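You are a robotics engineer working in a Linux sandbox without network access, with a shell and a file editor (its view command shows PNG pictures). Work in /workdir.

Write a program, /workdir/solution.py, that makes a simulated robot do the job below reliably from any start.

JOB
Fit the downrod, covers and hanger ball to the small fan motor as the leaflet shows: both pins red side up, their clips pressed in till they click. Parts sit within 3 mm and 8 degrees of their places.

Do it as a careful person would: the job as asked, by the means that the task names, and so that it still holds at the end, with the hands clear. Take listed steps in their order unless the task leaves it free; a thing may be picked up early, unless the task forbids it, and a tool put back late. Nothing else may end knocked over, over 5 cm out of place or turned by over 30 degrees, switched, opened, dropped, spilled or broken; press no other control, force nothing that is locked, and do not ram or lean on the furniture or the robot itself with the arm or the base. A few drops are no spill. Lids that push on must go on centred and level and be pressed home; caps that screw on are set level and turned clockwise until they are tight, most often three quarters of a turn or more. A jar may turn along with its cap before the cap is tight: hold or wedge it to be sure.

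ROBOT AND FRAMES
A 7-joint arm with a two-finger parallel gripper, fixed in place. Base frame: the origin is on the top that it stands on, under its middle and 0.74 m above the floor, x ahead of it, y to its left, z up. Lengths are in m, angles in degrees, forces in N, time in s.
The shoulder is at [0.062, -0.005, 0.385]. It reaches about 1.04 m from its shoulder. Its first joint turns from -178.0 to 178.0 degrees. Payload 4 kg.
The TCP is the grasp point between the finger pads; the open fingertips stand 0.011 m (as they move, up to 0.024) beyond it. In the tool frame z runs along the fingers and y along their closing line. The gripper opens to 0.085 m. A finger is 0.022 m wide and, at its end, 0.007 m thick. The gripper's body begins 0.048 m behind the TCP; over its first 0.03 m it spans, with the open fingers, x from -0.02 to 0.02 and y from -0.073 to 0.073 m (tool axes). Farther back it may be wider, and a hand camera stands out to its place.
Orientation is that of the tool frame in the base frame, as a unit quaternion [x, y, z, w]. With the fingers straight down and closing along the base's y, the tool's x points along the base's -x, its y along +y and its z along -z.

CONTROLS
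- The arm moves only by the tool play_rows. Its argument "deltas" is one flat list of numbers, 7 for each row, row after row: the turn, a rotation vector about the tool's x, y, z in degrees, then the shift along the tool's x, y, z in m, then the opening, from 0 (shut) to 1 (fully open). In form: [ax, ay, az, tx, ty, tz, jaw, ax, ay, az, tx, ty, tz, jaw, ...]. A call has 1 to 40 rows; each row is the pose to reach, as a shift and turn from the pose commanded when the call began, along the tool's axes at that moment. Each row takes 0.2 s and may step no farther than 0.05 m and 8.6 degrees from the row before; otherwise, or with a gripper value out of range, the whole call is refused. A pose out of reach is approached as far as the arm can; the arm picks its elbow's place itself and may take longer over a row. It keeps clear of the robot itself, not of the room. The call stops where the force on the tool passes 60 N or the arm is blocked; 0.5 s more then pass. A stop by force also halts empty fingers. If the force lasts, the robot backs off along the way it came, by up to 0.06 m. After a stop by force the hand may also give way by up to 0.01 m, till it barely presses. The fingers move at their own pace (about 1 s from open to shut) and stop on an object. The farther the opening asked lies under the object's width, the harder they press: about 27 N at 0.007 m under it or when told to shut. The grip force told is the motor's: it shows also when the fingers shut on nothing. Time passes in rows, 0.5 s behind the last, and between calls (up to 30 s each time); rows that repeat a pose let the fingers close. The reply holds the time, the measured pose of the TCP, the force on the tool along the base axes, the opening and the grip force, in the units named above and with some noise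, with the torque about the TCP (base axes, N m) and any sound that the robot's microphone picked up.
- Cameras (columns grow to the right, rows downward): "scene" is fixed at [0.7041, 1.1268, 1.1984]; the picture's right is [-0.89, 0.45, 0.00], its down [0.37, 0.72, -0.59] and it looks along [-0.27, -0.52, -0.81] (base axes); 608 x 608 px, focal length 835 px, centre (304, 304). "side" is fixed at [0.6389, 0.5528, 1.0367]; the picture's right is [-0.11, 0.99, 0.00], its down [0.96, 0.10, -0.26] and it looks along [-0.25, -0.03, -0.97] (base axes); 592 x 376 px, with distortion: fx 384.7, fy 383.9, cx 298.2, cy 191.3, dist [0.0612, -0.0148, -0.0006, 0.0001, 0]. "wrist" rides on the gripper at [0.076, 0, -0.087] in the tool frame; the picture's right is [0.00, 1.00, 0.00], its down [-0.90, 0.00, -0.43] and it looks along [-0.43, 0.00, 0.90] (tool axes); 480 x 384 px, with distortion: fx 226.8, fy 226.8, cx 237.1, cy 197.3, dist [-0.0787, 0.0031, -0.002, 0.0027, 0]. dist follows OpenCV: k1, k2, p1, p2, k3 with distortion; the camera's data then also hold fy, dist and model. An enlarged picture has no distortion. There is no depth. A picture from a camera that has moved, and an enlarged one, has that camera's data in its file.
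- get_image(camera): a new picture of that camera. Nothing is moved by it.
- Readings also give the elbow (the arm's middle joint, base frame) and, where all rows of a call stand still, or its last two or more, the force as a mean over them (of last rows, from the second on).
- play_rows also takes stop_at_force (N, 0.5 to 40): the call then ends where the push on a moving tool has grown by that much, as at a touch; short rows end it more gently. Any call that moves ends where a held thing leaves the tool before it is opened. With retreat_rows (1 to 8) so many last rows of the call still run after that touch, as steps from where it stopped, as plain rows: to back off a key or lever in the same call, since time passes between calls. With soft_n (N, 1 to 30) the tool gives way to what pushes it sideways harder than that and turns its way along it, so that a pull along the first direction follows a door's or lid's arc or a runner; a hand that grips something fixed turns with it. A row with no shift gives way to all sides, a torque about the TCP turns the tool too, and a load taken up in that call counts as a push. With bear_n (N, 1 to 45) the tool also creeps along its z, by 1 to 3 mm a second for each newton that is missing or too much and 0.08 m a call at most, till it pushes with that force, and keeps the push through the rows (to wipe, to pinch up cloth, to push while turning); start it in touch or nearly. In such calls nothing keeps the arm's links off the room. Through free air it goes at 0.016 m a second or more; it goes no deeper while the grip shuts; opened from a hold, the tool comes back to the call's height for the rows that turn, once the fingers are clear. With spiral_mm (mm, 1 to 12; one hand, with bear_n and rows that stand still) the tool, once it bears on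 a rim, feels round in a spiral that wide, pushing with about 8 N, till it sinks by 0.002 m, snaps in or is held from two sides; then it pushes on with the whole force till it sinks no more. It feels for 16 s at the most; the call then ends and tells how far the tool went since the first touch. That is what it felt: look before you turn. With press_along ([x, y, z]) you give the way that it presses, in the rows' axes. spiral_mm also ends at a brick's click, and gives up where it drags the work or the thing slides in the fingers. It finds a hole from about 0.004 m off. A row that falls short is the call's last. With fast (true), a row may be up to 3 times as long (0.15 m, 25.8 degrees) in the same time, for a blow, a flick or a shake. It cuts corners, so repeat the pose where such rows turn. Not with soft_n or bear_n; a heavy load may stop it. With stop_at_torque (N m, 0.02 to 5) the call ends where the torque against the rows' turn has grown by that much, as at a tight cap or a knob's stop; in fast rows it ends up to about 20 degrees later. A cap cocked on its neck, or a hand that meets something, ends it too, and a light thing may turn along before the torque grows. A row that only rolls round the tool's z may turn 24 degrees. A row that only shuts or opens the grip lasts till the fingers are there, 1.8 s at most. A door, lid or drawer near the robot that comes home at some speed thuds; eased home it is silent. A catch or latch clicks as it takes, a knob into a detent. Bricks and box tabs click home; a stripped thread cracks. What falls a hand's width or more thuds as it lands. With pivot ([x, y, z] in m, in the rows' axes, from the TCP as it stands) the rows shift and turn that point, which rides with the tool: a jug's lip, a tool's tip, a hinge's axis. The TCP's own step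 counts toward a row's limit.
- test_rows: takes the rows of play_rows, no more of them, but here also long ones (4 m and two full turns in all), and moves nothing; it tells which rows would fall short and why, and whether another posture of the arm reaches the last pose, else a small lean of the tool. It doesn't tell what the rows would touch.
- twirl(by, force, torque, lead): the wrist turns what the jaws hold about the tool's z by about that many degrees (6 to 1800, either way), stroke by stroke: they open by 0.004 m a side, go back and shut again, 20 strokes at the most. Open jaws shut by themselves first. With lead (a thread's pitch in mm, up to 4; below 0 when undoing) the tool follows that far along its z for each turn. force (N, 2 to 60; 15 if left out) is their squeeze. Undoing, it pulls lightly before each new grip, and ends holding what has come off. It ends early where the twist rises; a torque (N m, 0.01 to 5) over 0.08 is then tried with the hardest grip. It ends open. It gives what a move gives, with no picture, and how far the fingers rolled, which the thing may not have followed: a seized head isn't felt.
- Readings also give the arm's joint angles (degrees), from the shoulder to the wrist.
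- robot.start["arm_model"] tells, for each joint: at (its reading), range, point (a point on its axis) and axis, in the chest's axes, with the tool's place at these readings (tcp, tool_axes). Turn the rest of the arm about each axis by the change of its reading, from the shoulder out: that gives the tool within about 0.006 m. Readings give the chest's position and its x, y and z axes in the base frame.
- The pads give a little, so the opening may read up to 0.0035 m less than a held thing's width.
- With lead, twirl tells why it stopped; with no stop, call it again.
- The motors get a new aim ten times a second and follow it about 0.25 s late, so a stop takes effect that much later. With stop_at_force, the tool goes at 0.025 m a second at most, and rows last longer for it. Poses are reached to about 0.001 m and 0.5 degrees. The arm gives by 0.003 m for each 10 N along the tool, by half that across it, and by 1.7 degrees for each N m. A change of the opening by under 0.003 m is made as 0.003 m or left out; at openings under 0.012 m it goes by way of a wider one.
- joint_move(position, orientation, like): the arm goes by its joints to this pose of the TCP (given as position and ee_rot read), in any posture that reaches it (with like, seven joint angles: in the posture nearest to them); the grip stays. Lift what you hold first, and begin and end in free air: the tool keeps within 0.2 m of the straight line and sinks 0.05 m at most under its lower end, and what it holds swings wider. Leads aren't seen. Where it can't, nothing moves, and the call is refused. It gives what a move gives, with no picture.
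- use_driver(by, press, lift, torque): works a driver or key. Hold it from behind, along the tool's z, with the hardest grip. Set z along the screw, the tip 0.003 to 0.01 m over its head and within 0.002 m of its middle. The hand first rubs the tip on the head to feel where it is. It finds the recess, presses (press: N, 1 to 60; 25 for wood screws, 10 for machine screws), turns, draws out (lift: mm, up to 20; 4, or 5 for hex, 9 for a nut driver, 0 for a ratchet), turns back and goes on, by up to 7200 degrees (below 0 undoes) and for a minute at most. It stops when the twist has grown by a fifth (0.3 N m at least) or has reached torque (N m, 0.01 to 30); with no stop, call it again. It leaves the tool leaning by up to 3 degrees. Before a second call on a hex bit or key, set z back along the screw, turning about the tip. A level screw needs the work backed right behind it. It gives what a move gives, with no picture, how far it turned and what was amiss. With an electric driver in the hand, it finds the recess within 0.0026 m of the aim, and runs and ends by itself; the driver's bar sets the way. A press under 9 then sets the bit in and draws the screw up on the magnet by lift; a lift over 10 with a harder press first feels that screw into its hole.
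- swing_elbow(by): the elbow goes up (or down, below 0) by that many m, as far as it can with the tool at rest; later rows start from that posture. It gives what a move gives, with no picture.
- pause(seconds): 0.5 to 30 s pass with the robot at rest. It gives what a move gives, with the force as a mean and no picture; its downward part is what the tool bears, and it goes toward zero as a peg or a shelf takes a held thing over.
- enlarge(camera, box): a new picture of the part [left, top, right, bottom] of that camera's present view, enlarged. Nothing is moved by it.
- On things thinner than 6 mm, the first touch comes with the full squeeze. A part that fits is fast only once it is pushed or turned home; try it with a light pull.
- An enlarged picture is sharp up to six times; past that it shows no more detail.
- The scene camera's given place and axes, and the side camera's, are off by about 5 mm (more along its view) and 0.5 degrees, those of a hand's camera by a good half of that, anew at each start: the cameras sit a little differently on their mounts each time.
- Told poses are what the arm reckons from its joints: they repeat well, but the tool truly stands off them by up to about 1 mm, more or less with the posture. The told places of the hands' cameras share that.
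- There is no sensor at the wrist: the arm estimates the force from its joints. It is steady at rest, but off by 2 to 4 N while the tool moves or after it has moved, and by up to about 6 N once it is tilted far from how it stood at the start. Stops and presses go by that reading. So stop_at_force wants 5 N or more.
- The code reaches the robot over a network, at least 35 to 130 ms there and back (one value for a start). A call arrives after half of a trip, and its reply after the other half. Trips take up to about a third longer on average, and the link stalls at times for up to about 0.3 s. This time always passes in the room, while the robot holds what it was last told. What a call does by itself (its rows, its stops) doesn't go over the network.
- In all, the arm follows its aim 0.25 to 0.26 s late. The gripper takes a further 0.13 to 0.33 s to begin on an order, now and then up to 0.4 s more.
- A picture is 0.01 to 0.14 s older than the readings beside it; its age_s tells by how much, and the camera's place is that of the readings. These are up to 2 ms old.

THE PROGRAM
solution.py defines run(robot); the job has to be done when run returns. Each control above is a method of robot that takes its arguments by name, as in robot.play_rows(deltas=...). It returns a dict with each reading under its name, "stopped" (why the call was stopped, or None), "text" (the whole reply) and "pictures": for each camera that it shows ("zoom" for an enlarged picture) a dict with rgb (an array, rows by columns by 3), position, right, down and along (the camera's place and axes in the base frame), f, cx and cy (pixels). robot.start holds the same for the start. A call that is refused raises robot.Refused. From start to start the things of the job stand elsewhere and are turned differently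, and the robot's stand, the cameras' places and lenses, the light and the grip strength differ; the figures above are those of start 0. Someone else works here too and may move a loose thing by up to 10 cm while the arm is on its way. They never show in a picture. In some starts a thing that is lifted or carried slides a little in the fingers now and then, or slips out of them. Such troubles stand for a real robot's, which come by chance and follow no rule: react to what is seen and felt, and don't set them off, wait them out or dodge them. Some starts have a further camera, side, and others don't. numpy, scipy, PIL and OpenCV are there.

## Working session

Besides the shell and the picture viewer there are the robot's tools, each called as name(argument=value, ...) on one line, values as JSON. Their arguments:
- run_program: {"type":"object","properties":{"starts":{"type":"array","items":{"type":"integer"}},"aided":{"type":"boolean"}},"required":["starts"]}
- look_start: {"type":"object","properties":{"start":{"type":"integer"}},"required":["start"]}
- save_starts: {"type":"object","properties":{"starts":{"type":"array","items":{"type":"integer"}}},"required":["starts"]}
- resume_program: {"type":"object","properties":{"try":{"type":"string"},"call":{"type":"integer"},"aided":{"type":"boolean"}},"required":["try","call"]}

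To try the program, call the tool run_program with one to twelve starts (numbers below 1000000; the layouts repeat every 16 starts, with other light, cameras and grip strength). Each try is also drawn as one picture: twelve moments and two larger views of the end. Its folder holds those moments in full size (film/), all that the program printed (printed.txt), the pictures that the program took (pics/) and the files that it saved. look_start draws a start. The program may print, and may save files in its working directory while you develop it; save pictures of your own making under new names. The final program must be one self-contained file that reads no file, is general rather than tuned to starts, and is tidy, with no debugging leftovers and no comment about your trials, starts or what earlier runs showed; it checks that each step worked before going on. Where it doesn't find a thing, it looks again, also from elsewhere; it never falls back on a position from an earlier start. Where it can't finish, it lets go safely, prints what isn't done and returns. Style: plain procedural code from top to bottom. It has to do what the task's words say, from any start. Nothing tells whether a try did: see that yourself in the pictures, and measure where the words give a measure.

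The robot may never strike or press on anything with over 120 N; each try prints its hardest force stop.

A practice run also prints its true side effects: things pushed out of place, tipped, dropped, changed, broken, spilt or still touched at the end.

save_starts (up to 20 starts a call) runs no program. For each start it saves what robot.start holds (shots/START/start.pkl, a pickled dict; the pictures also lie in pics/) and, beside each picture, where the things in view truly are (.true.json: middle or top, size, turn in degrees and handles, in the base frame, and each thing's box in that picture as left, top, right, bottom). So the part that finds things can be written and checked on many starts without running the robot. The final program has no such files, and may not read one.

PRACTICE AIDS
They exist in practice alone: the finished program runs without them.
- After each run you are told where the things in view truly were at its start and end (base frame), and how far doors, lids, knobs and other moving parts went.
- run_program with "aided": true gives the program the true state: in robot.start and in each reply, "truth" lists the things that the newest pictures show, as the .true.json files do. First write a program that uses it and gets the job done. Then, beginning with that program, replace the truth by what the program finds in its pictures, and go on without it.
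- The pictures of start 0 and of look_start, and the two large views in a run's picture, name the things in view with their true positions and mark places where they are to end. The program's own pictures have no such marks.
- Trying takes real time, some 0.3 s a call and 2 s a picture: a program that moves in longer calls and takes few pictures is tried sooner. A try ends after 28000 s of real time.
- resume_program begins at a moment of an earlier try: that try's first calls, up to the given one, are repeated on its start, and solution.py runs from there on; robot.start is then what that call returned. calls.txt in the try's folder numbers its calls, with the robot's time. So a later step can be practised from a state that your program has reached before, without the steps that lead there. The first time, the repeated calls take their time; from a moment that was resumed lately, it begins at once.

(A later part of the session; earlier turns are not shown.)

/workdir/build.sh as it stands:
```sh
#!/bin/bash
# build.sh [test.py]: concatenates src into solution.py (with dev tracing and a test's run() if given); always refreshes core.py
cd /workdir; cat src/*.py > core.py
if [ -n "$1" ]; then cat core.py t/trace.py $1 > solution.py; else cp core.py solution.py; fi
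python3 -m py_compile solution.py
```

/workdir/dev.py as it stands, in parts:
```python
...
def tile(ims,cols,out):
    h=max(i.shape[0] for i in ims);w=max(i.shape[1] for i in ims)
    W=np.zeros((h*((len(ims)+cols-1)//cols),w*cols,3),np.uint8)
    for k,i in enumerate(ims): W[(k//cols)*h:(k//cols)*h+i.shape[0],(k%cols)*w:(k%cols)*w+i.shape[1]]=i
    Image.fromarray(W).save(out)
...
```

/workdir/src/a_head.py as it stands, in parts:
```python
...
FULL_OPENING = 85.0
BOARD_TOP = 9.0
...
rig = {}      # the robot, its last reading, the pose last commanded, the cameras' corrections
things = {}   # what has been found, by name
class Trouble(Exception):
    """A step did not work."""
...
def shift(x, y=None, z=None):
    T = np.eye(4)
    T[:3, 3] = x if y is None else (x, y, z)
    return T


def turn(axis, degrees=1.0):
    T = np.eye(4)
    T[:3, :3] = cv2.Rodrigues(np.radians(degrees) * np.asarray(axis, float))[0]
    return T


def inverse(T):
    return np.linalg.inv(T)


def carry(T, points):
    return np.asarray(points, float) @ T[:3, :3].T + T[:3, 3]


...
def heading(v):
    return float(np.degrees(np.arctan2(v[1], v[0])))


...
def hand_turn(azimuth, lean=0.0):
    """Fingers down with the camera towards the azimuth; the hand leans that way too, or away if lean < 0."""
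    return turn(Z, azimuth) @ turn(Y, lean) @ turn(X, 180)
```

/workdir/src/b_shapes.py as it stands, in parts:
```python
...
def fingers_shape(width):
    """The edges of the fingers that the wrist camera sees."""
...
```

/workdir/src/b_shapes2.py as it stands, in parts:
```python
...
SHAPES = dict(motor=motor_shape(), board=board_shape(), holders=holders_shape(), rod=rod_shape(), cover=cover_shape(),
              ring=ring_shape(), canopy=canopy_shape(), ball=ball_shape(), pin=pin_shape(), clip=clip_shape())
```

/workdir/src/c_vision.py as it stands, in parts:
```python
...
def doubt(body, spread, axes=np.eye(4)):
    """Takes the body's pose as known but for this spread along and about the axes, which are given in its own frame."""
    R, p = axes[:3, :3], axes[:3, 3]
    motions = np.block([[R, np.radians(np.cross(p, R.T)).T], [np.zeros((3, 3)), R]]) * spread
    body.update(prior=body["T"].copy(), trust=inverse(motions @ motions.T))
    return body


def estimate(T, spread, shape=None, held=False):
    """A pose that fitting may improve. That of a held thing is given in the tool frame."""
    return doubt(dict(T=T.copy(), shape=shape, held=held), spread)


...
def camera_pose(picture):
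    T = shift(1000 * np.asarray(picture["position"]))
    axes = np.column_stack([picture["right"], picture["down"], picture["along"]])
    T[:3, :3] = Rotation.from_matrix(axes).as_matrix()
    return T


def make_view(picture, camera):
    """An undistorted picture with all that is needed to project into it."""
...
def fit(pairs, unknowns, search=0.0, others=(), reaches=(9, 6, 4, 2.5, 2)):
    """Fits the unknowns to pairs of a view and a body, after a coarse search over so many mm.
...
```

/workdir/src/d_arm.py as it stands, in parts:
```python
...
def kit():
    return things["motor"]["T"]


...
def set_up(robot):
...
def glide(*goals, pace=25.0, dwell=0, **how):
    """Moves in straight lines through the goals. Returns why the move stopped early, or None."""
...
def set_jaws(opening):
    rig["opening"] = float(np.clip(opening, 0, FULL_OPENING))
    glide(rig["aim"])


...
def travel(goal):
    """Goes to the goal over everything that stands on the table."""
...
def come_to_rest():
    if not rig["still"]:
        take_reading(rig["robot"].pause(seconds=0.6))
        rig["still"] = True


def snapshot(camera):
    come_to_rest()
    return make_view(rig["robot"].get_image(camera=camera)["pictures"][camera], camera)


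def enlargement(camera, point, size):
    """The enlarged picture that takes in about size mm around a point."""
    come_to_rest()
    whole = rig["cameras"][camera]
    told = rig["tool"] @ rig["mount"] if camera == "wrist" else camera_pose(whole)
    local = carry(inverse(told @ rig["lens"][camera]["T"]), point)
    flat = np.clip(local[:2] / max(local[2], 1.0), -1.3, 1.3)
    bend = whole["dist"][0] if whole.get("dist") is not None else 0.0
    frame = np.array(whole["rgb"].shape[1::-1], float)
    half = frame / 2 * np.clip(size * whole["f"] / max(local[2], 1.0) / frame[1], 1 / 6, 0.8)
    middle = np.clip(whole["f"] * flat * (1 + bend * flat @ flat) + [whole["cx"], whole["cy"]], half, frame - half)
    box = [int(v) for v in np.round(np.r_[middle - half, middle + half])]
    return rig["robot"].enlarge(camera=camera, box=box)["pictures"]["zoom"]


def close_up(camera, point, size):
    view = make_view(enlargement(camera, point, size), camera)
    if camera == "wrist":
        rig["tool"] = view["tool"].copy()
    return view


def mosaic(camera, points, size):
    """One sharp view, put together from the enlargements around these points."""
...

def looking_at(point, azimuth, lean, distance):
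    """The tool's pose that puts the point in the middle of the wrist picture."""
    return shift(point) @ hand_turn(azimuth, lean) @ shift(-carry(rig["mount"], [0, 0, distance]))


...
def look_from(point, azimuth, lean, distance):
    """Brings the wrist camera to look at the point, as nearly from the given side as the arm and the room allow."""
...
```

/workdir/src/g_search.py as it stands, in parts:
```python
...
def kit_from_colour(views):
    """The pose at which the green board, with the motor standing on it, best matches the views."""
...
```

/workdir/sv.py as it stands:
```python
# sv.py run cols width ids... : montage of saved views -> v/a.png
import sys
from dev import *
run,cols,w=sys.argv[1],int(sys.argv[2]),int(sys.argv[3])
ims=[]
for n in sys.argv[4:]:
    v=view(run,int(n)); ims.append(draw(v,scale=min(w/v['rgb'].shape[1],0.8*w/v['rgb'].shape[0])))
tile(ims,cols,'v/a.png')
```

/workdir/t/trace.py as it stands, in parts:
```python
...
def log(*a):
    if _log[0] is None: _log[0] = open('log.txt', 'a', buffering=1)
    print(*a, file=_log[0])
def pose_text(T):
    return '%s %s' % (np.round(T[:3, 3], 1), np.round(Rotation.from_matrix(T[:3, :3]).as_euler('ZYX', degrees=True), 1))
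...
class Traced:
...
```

View /workdir/v/a.png

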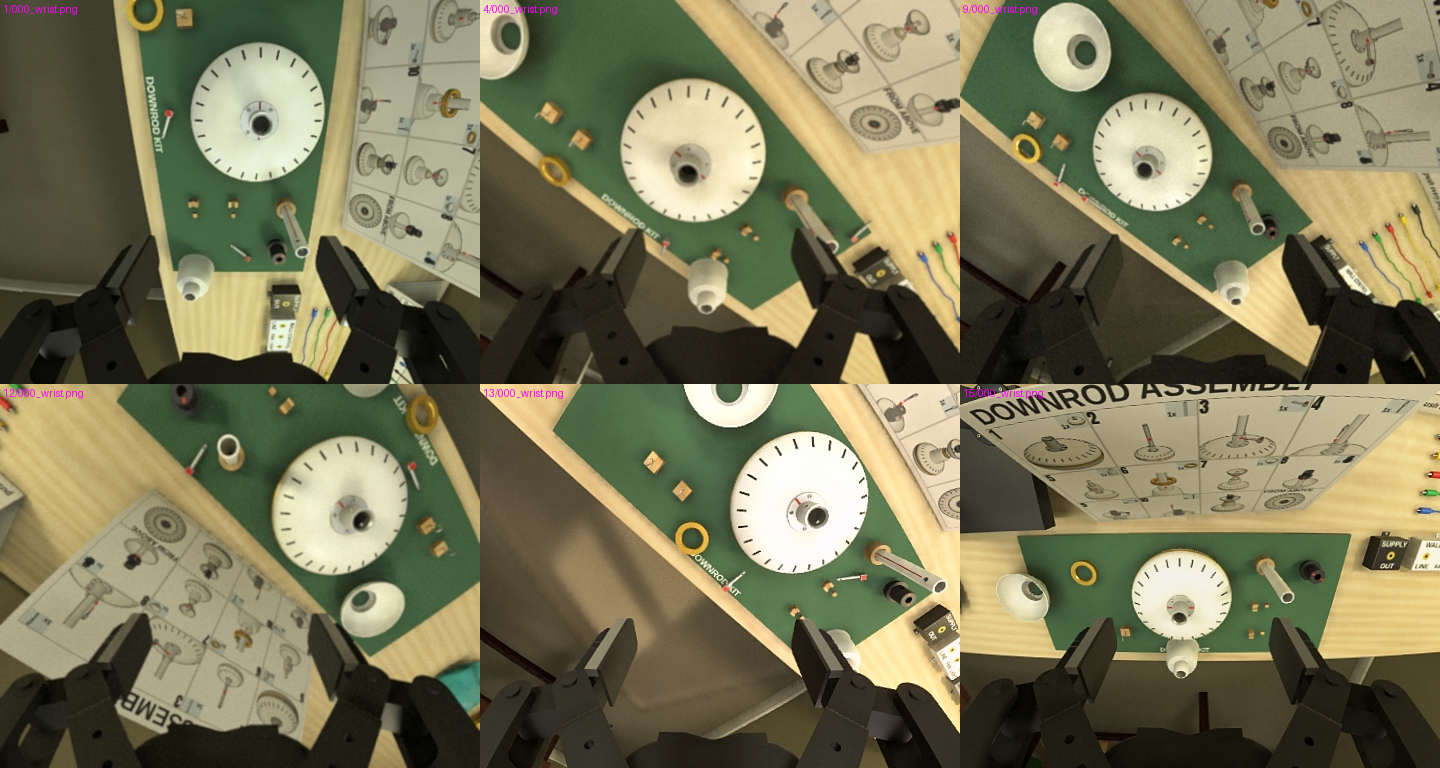

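```bash
cd /workdir
cat > src/f_grip.py <<'EOF'


EOF
cat >> src/g_search.py <<'EOF'


def place_kit(T):
    for name in ("motor", "board", "holders"):
        things[name] = estimate(T, [4, 4, 0.3, 0.03, 0.03, 0.5], SHAPES[name])


def outward(point):
    """The azimuth that points away from the robot."""
    return heading(point - rig["arm"]["points"][0])


def over(x, y):
    """Brings the wrist camera high over a point of the kit frame, with the fingers out of the way."""
    point = carry(kit(), [x, y, BOARD_TOP])
    look_from(point - 115 * turn(Z, outward(point))[:3, 0], outward(point), -10, 460)
    return point


def find_kit():
    """Finds the board and the motor on it; where the guess is not borne out, looks from further places."""
    views = [snapshot("scene"), snapshot("wrist")]
    for azimuth in (0, 50, -50, 100, -100):
        place_kit(kit_from_colour(views))
        board = doubt(things["board"], [30, 30, 0.3, 0.03, 0.03, 4])
        try:
            over(0, -30)
            views.append(snapshot("wrist"))
            found = fit([(views[-1], board)], [board], 40, [things["motor"]])[0, 0]
            log("board", found, pose_text(inverse(board["prior"]) @ board["T"]))
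            if found > 0.5:
                return place_kit(board["T"])
        except Trouble:
            pass
        things.clear()
        travel(turn(Z, azimuth) @ shift(480, 0, 420) @ hand_turn(0, -20))
        views.append(snapshot("wrist"))
    raise Trouble("the kit was not found")


def calibrate():
    """Measures how both cameras really sit, on the coupling and on the fingers."""
    motor, board, lens = things["motor"], things["board"], rig["lens"]
    coupling, pairs = carry(kit(), [0, 0, 105]), []
    set_jaws(50)
    for azimuth in (-80, 0, 80):
        T = shift(coupling + [0, 0, 80]) @ hand_turn(outward(coupling) + azimuth)
        glide(T) if pairs else travel(T)
        pairs.append((close_up("wrist", coupling, 80), motor))
    unknowns = [motor, lens["wrist"]] + [view["drift"] for view, _ in pairs]
    fit(pairs, unknowns, 10)
    for opening in (50, 14):
        set_jaws(opening)
        view = close_up("wrist", carry(rig["tool"], [6, 0, 0]), max(45, opening + 25))
        pairs.append((view, estimate(np.eye(4), [1] * 6, fingers_shape(view["width"]), held=True)))
    found = fit(pairs, unknowns, 2)
    log("calibrate", found[:, 0].round(2), pose_text(lens["wrist"]["T"]), pose_text(inverse(motor["prior"]) @ motor["T"]))
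    if found[:, 0].min() < 0.6:
        raise Trouble("the motor's coupling was not recognised")
    place_kit(motor["T"])
    set_jaws(FULL_OPENING)


def lookout(x, y):
    """A sharp view from above of the table round a point of the kit frame."""
    point = over(x, y)
    frame = shift(point) @ turn(Z, heading(rig["tool"][:3, 0]))
    return mosaic("wrist", carry(frame, [(a, b, 0) for a in (-110, 110) for b in (-135, 135)]), 250)
EOF
cat > t/collect2.py <<'EOF'
def run(robot):
    set_up(Traced(robot))
    try:
        find_kit(); calibrate()
        for x, y in ((-230, -50), (230, -50), (0, -120)):
            lookout(x, y)
            snapshot('scene'); close_up('scene', carry(kit(), [0, 0, 105]), 120)
    except Exception:
        log(traceback.format_exc()); print(traceback.format_exc()[-400:])
    print(time.time() - _t0, _t0)
EOF
./build.sh t/collect2.py
```

```text
(no output)
```

run_program(starts=[0,5,2])

```text
start 0: the program ran to its end; ended at 55 s after 46 calls; force stops 0; side effects: none; picture: runs/011_start0/film.png
truly, at the start (base frame, m): short downrod middle [0.217, 0.665, 0.085], turned 115.0 degrees; cross pin middle [0.151, 0.723, 0.012], turned -53.0 degrees; coupling cover middle [0.302, 0.675, 0.053], turned 2.0 degrees; trim ring middle [0.382, 0.227, 0.014], turned -148.0 degrees; white canopy middle [0.219, 0.284, 0.035], turned -157.0 degrees; hanger ball middle [0.227, 0.765, 0.035], turned 60.0 degrees; cross pin middle [0.487, 0.557, 0.01], turned 171.0 degrees; small fan motor middle [0.282, 0.49, 0.066], turned 90.0 degrees; green kit board middle [0.312, 0.49, 0.017], turned 90.0 degrees
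truly, at the end (base frame, m): short downrod middle [0.217, 0.665, 0.085], turned 115.0 degrees; cross pin middle [0.151, 0.723, 0.012], turned -53.0 degrees; coupling cover middle [0.302, 0.675, 0.053], turned 2.0 degrees; trim ring middle [0.382, 0.227, 0.014], turned -148.0 degrees; white canopy middle [0.219, 0.284, 0.035], turned -157.0 degrees; hanger ball middle [0.227, 0.765, 0.035], turned 60.0 degrees; cross pin middle [0.487, 0.557, 0.01], turned 171.0 degrees; small fan motor middle [0.282, 0.49, 0.066], turned 90.0 degrees; green kit board middle [0.312, 0.49, 0.017], turned 90.0 degrees
145.84799528121948 1798487757.6718047

start 5: the program ran to its end; ended at 52 s after 46 calls; force stops 0; side effects: none; picture: runs/011_start5/film.png
truly, at the start (base frame, m): short downrod middle [0.588, 0.282, 0.085], turned 70.0 degrees; cross pin middle [0.589, 0.347, 0.014], turned 33.0 degrees; coupling cover middle [0.824, 0.292, 0.053], turned 8.0 degrees; trim ring middle [0.232, -0.176, 0.005], turned 54.0 degrees; white canopy middle [0.303, -0.006, 0.035], turned -169.0 degrees; hanger ball middle [0.666, 0.345, 0.035], turned 15.0 degrees; cross pin middle [0.765, 0.092, 0.011], turned 10.0 degrees; spring clip middle [0.445, -0.112, 0.034], turned 45.0 degrees; small fan motor middle [0.511, 0.112, 0.066], turned 45.0 degrees; green kit board middle [0.532, 0.091, 0.017], turned 45.0 degrees; downrod leaflet middle [0.333, 0.325, 0.133], turned 49.0 degrees
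truly, at the end (base frame, m): short downrod middle [0.588, 0.282, 0.085], turned 70.0 degrees; cross pin middle [0.589, 0.347, 0.014], turned 33.0 degrees; coupling cover middle [0.824, 0.292, 0.053], turned 8.0 degrees; trim ring middle [0.232, -0.176, 0.005], turned 54.0 degrees; white canopy middle [0.303, -0.006, 0.035], turned -169.0 degrees; hanger ball middle [0.666, 0.345, 0.035], turned 15.0 degrees; cross pin middle [0.765, 0.092, 0.011], turned 10.0 degrees; small fan motor middle [0.511, 0.112, 0.066], turned 45.0 degrees; green kit board middle [0.532, 0.091, 0.017], turned 45.0 degrees; downrod leaflet middle [0.333, 0.325, 0.133], turned 49.0 degrees
140.51527428627014 1798487756.4024062

start 2: the program ran to its end; ended at 53 s after 46 calls; force stops 0; side effects: none; picture: runs/011_start2/film.png
truly, at the start (base frame, m): short downrod middle [0.385, -0.183, 0.085], turned -155.0 degrees; cross pin middle [0.222, -0.157, 0.014], turned -80.0 degrees; coupling cover middle [0.367, 0.004, 0.053], turned -107.0 degrees; trim ring middle [0.884, 0.056, 0.014], turned 13.0 degrees; white canopy middle [0.782, -0.199, 0.035], turned -85.0 degrees; hanger ball middle [0.285, -0.173, 0.035], turned 150.0 degrees; cross pin middle [0.629, 0.037, 0.014], turned -99.0 degrees; spring clip middle [0.764, -0.006, 0.034], turned -180.0 degrees; spring clip middle [0.704, -0.006, 0.034], turned -180.0 degrees; downrod leaflet middle [0.59, -0.391, 0.133], turned 178.0 degrees; small fan motor middle [0.56, -0.118, 0.066], turned 180.0 degrees; green kit board middle [0.56, -0.088, 0.017], turned 180.0 degrees
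truly, at the end (base frame, m): short downrod middle [0.385, -0.183, 0.085], turned -155.0 degrees; cross pin middle [0.222, -0.157, 0.014], turned -80.0 degrees; coupling cover middle [0.367, 0.004, 0.053], turned -107.0 degrees; trim ring middle [0.884, 0.056, 0.014], turned 13.0 degrees; white canopy middle [0.782, -0.199, 0.035], turned -85.0 degrees; hanger ball middle [0.285, -0.173, 0.035], turned 150.0 degrees; cross pin middle [0.629, 0.037, 0.014], turned -99.0 degrees; spring clip middle [0.764, -0.006, 0.034], turned -180.0 degrees; spring clip middle [0.704, -0.006, 0.034], turned -180.0 degrees; small fan motor middle [0.56, -0.118, 0.066], turned 180.0 degrees; green kit board middle [0.56, -0.088, 0.017], turned 180.0 degrees
131.25696873664856 1798487756.3942401
```

```bash
cd /workdir; ls runs
```

```text
002_start11
004_start1
005_start1
006_start0
007_start0
007_start2
008_start6
009_start6
010_start6
011_start0
011_start2
011_start5
```

```bash
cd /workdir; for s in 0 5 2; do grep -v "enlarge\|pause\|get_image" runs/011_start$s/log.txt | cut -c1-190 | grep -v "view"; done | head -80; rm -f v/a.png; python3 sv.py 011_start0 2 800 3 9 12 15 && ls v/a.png
```

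```text
 #3 joint  t 10.5 [-45.5  -4.7 353.9] [ -28.2  -10.1 -179.8] F [-1.3 -0.6 -0.7] w 85.3   [62 22  0 90  0 58  0]
board 0.8508375586394913 [ 6.4 10.6 -0.6] [-0.3 -0.   0. ]
 #6 play_  t 13.3 [-51.9 -15.6 354.2] [ -27.9  -10.  -179.8] F [-1.2 -0.7 -0.6] w 50.4  {'mean force': [0.66, -1.27, -0.62]} 
 #7 joint  t 18.2 [ -0.1   0.4 184.2] [-103.5   -0.1  179.8] F [-0.6 -0.7 -0.3] w 50.4   [ 66  44   0  83   0  53 -80]
 #10 play_  t 22.6 [  0.1   0.3 184.6] [-23.5   0.1 179.9] F [-0.1 -1.5 -0.3] w 50.4   
 #13 play_  t 27.0 [  0.   -0.3 185.4] [ 56.5   0.  179.8] F [-0.2 -0.2 -0.9] w 50.4   
 #16 play_  t 29.5 [  6.   -0.4 185.4] [ 56.1   0.1 179.7] F [-0.2 -0.3 -0.8] w 50.4  {'mean force': [0.29, -0.2, -0.82]} 
 #19 play_  t 32.4 [  6.   -0.4 185.4] [ 56.1   0.1 179.7] F [-0.2 -0.2 -0.8] w 14.5  {'mean force': [0.26, -0.13, -0.79]} 
calibrate [0.9 1.  0.9 1.  0.8] [ 1.1  2.4 -4.5] [ 0.1 -0.1  0.2] [-5.7  0.1  0.1] [0.2 0.  0. ]
 #22 play_  t 36.2 [  5.6  -0.5 185.3] [ 56.1   0.1 179.7] F [-0.1 -0.3 -0.7] w 85.3  {'mean force': [0.23, -0.13, -0.76]} 
 #23 joint  t 39.8 [-265.8  -11.6  354.1] [ -46.    -9.9 -179.9] F [-0.3  0.3 -0.6] w 85.3   [ 37  -1  -6 119   0  52   0]
 #31 joint  t 47.2 [181.4 -30.8 354. ] [-20.7  -9.9 179.8] F [-0.6 -0.6 -0.1] w 85.3   [69 57 -1 25  1 88  0]
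 #39 joint  t 52.8 [-42.6 -89.3 354.2] [ -34.8  -10.  -179.9] F [ 0.2 -0.5 -0.5] w 85.3   [55 27  0 81  0 62  0]
 #3 joint  t 10.5 [-42.8   0.2 353.5] [-35.3 -10.1 179.8] F [-2.1  1.6 -0.2] w 85.0   [  7  11  -3 105   1  54  -1]
board 0.9075326198086101 [9.6 0.7 0.5] [ 0.3  0.  -0. ]
 #6 play_  t 13.5 [-52.3   0.  354.2] [-35.6 -10.1 179.8] F [-1.8  0.1 -0.7] w 50.3  {'mean force': [-1.45, -0.92, -0.63]} 
 #7 joint  t 18.5 [ -0.4   0.5 184.9] [-111.7   -0.2 -179.9] F [-2.5  0.8  1.4] w 50.3   [ 13  36   0 101   0  43 -80]
 #10 play_  t 22.8 [  0.2  -0.  184.9] [-31.7   0.  179.9] F [-1.8  0.2  0.4] w 50.3   
 #13 play_  t 27.1 [  0.2  -0.6 185.1] [ 48.2  -0.  179.8] F [-1.9 -0.9 -1.2] w 50.3   
 #16 play_  t 29.6 [ -4.9  -2.4 185. ] [ 48.1   0.  179.8] F [-1.9 -0.8 -1.2] w 50.3  {'mean force': [-0.78, -1.93, -1.05]} 
 #19 play_  t 32.3 [ -4.9  -2.4 185. ] [ 48.1   0.  179.8] F [-2.  -0.8 -1. ] w 14.4  {'mean force': [-0.84, -1.89, -1.02]} 
calibrate [0.9 0.9 0.9 0.9 0.9] [-1.8  1.   5. ] [ 0.1 -0.1  0.5] [ 5.3  2.1 -0.1] [-0.3 -0.   0. ]
 #22 play_  t 36.0 [ -5.2  -2.4 184.9] [ 48.3   0.  179.8] F [-2.  -0.8 -1. ] w 85.0  {'mean force': [-0.83, -1.88, -1.02]} 
 #23 joint  t 39.3 [-256.1   -4.   354.1] [ -59.8   -9.9 -179.9] F [-0.7  0.  -1.5] w 85.0   [-15  -7   0 124   0  53   1]
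 #31 joint  t 45.3 [182.4 -27.2 353.8] [-24.8  -9.8 179.9] F [-0.7 -0.3 -0.9] w 85.0   [20 41 -2 57  1 72 -1]
 #39 joint  t 49.9 [-38.8 -84.5 354.3] [ -42.2  -10.3 -179.8] F [-0.8 -0.1 -1.1] w 85.0   [ 3 19  0 94  0 57  0]
 #3 joint  t 10.1 [ 52.5 -39.3 354. ] [ 169.5   -9.9 -179.8] F [-1.6  1.8  0.1] w 85.2   [-13  16  -2  98   1  56   0]
board 0.9818460604068913 [-2.  -2.7 -0.6] [0.1 0.  0. ]
 #6 play_  t 13.1 [ 54.4 -36.6 354.6] [ 169.3   -9.9 -179.8] F [-1.5  2.   0.2] w 50.4  {'mean force': [1.64, -1.93, 0.12]} 
 #7 joint  t 18.0 [  0.1  -0.2 184.5] [  86.4    0.  -179.8] F [ 0.6 -0.8  0.9] w 50.4   [-13  42   1  89  -1  49 -80]
 #10 play_  t 22.4 [ -0.1   0.2 184.9] [166.5  -0.1 179.9] F [-0.9  0.7  1.1] w 50.4   
 #13 play_  t 26.7 [  0.1   0.2 185.1] [-113.4    0.   179.8] F [0.5 0.4 1.1] w 50.4   
 #16 play_  t 29.2 [ -4.7   1.2 185. ] [-113.3    0.1  179.9] F [0.5 0.4 1.2] w 50.4  {'mean force': [-0.47, -0.35, 1.1]} 
 #19 play_  t 32.1 [ -4.7   1.2 185. ] [-113.3    0.1  179.9] F [0.6 0.3 1.1] w 14.4  {'mean force': [-0.48, -0.37, 1.15]} 
calibrate [0.9 0.9 0.9 1.  1. ] [ 1.3  2.3 -2.4] [-0.1 -0.2  0.2] [ 4.5 -1.3  0.3] [-0.1  0.   0. ]
 #22 play_  t 35.7 [ -4.4   1.3 184.7] [-113.2    0.1  179.9] F [0.5 0.3 1.2] w 84.7  {'mean force': [-0.42, -0.38, 1.17]} 
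 #23 joint  t 39.2 [-177.   -54.4  354.9] [ 174.7  -10.  -179.9] F [ 1.6  0.1 -0.5] w 84.7   [-6 48  0 44  0 78  0]
 #31 joint  t 46.2 [282.1 -62.1 353.9] [165.9 -10.1 180. ] F [-0.9  0.7 -0.8] w 84.7   [-13 -16   1 131   0  55   0]
 #39 joint  t 50.6 [  52.7 -119.8  353.9] [-179.8   -9.6  180. ] F [ 0.8  2.  -0.7] w 84.7   [  0  15  -1 100   0  55   0]
v/a.png
```

View /workdir/v/a.png

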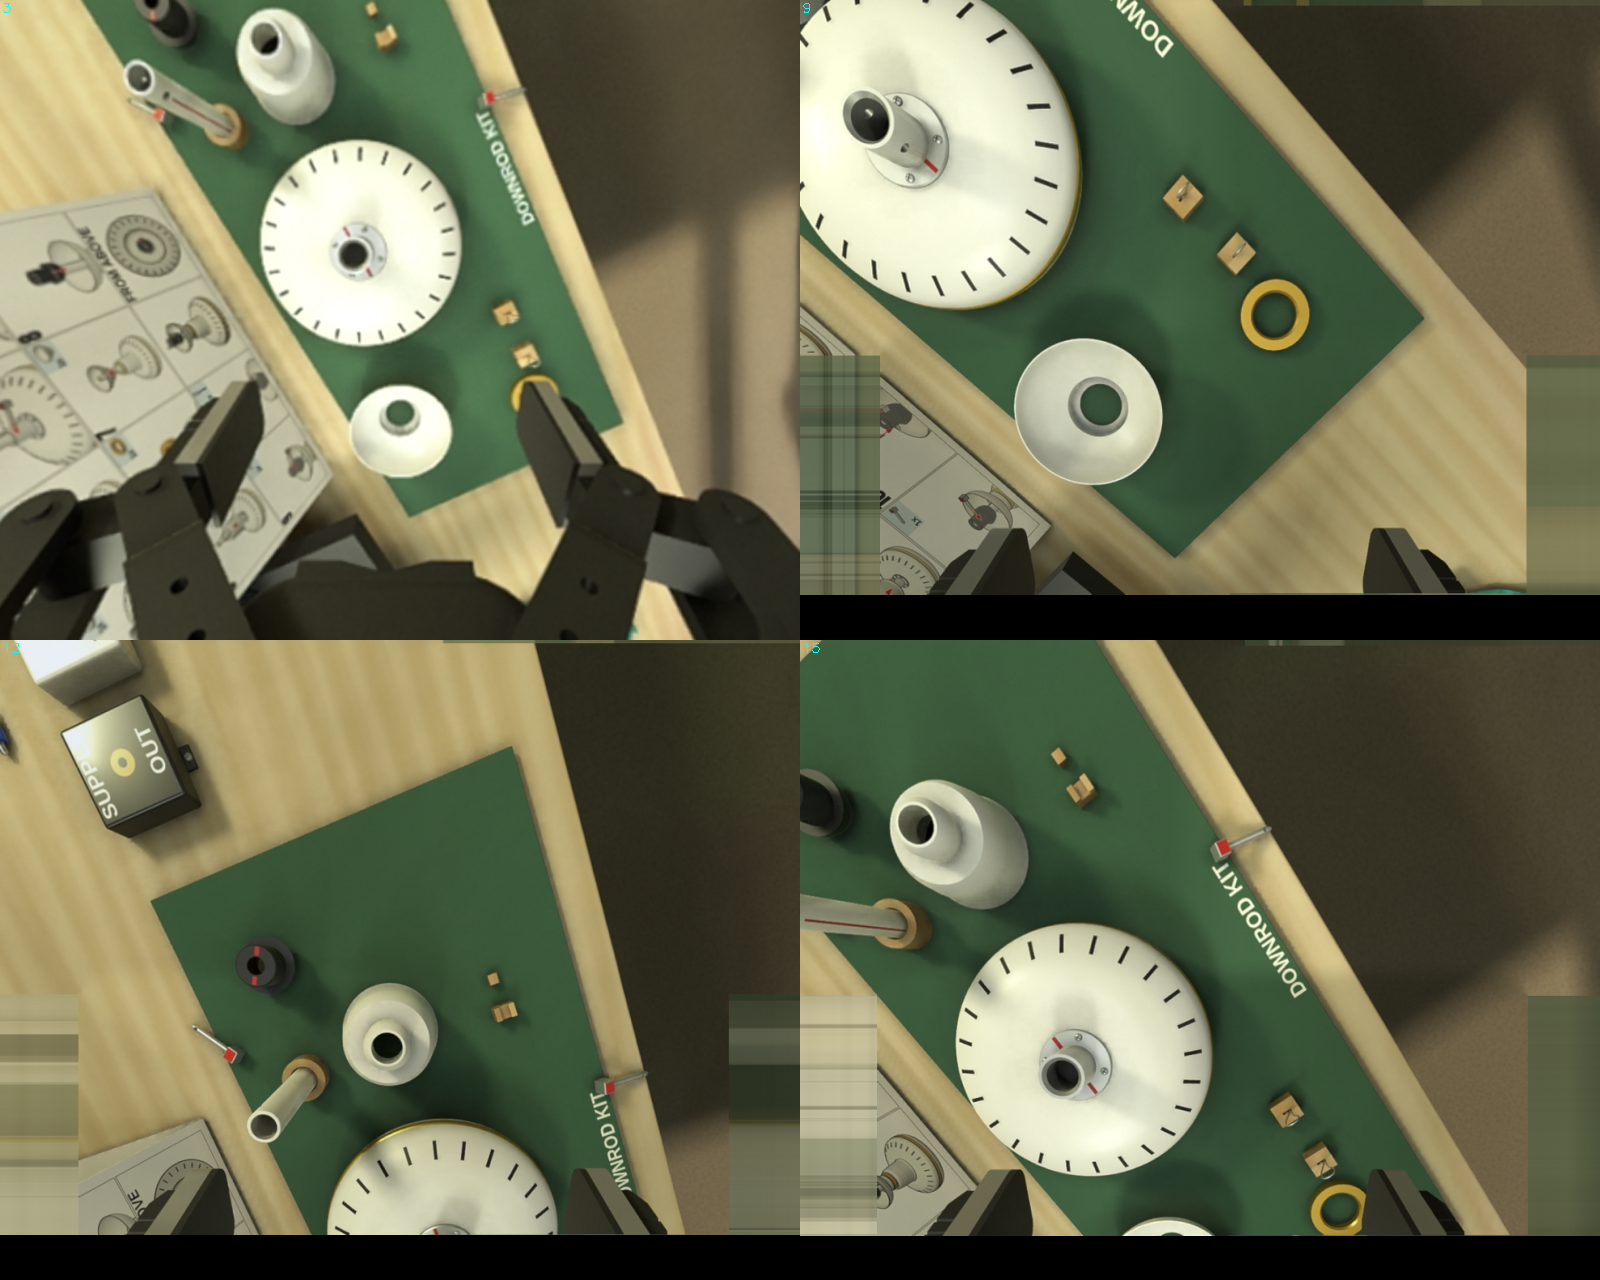

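```bash
cd /workdir && python3 - <<'EOF'
import re
s=open('src/d_arm.py').read()
old=s[s.index('def enlargement('):s.index('def looking_at(')]
new='''def enlargement(camera, box):
    come_to_rest()
    return rig["robot"].enlarge(camera=camera, box=[int(v) for v in np.round(box)])["pictures"]["zoom"]


def close_up(camera, point, size):
    """An enlarged view that takes in about size mm around a point."""
    come_to_rest()
    whole = rig["cameras"][camera]
    told = rig["tool"] @ rig["mount"] if camera == "wrist" else camera_pose(whole)
    local = carry(inverse(told @ rig["lens"][camera]["T"]), point)
    flat = np.clip(local[:2] / max(local[2], 1.0), -1.3, 1.3)
    bend = whole["dist"][0] if whole.get("dist") is not None else 0.0
    frame = np.array(whole["rgb"].shape[1::-1], float)
    half = frame / 2 * np.clip(size * whole["f"] / max(local[2], 1.0) / frame[1], 1 / 6, 0.9)
    middle = np.clip(whole["f"] * flat * (1 + bend * flat @ flat) + [whole["cx"], whole["cy"]], half, frame - half)
    view = make_view(enlargement(camera, np.r_[middle - half, middle + half]), camera)
    if camera == "wrist":
        rig["tool"] = view["tool"].copy()
    return view


def mosaic():
    """One sharp view of all that the wrist camera sees beyond the fingers, put together from four enlargements."""
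    frame = np.tile(rig["cameras"]["wrist"]["rgb"].shape[1::-1], 2)
    pictures = [enlargement("wrist", frame * [u, v, u + 0.4, v + 0.4]) for u in (0.12, 0.48) for v in (0, 0.35)]
    f = pictures[0]["f"]
    starts = np.array([(-p["cx"] * f / p["f"], -p["cy"] * f / p["f"]) for p in pictures])
    corner = starts.min(axis=0)
    size = tuple((starts.max(axis=0) - corner + frame[:2]).astype(int).tolist())
    total, weights = 0.0, 0.0
    for picture, start in zip(pictures, starts):
        k, rgb = f / picture["f"], np.ascontiguousarray(picture["rgb"])
        into = np.c_[k * np.eye(2), start - corner + (k - 1) / 2]
        ramps = [np.minimum(np.arange(n), np.arange(n)[::-1]).clip(0, 25) ** 2 + 1.0 for n in rgb.shape[:2]]
        weight = cv2.warpAffine(np.outer(*ramps).astype(np.float32), into, size)[..., None] + 1e-6
        total = total + weight * cv2.warpAffine(rgb, into, size, borderMode=cv2.BORDER_REPLICATE)
        weights = weights + weight
    return make_view(dict(pictures[0], rgb=total / weights + 0.5, cx=-corner[0], cy=-corner[1]), "wrist")


'''
open('src/d_arm.py','w').write(s.replace(old,new))
s=open('src/g_search.py').read()
s=s[:s.index('def lookout')].rstrip()+'\n'
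s=s.replace('close_up("wrist", coupling, 80)','close_up("wrist", coupling, 90)').replace('fit(pairs, unknowns, 10)','fit(pairs, unknowns, 15)')
open('src/g_search.py','w').write(s)
s=open('t/collect2.py').read()
s=s.replace("lookout(x, y)","over(x, y); mosaic()").replace("print(time.time() - _t0, _t0)","print(round(time.time() - _t0))")
open('t/collect2.py','w').write(s)
EOF
./build.sh t/collect2.py
```

```text
(no output)
```

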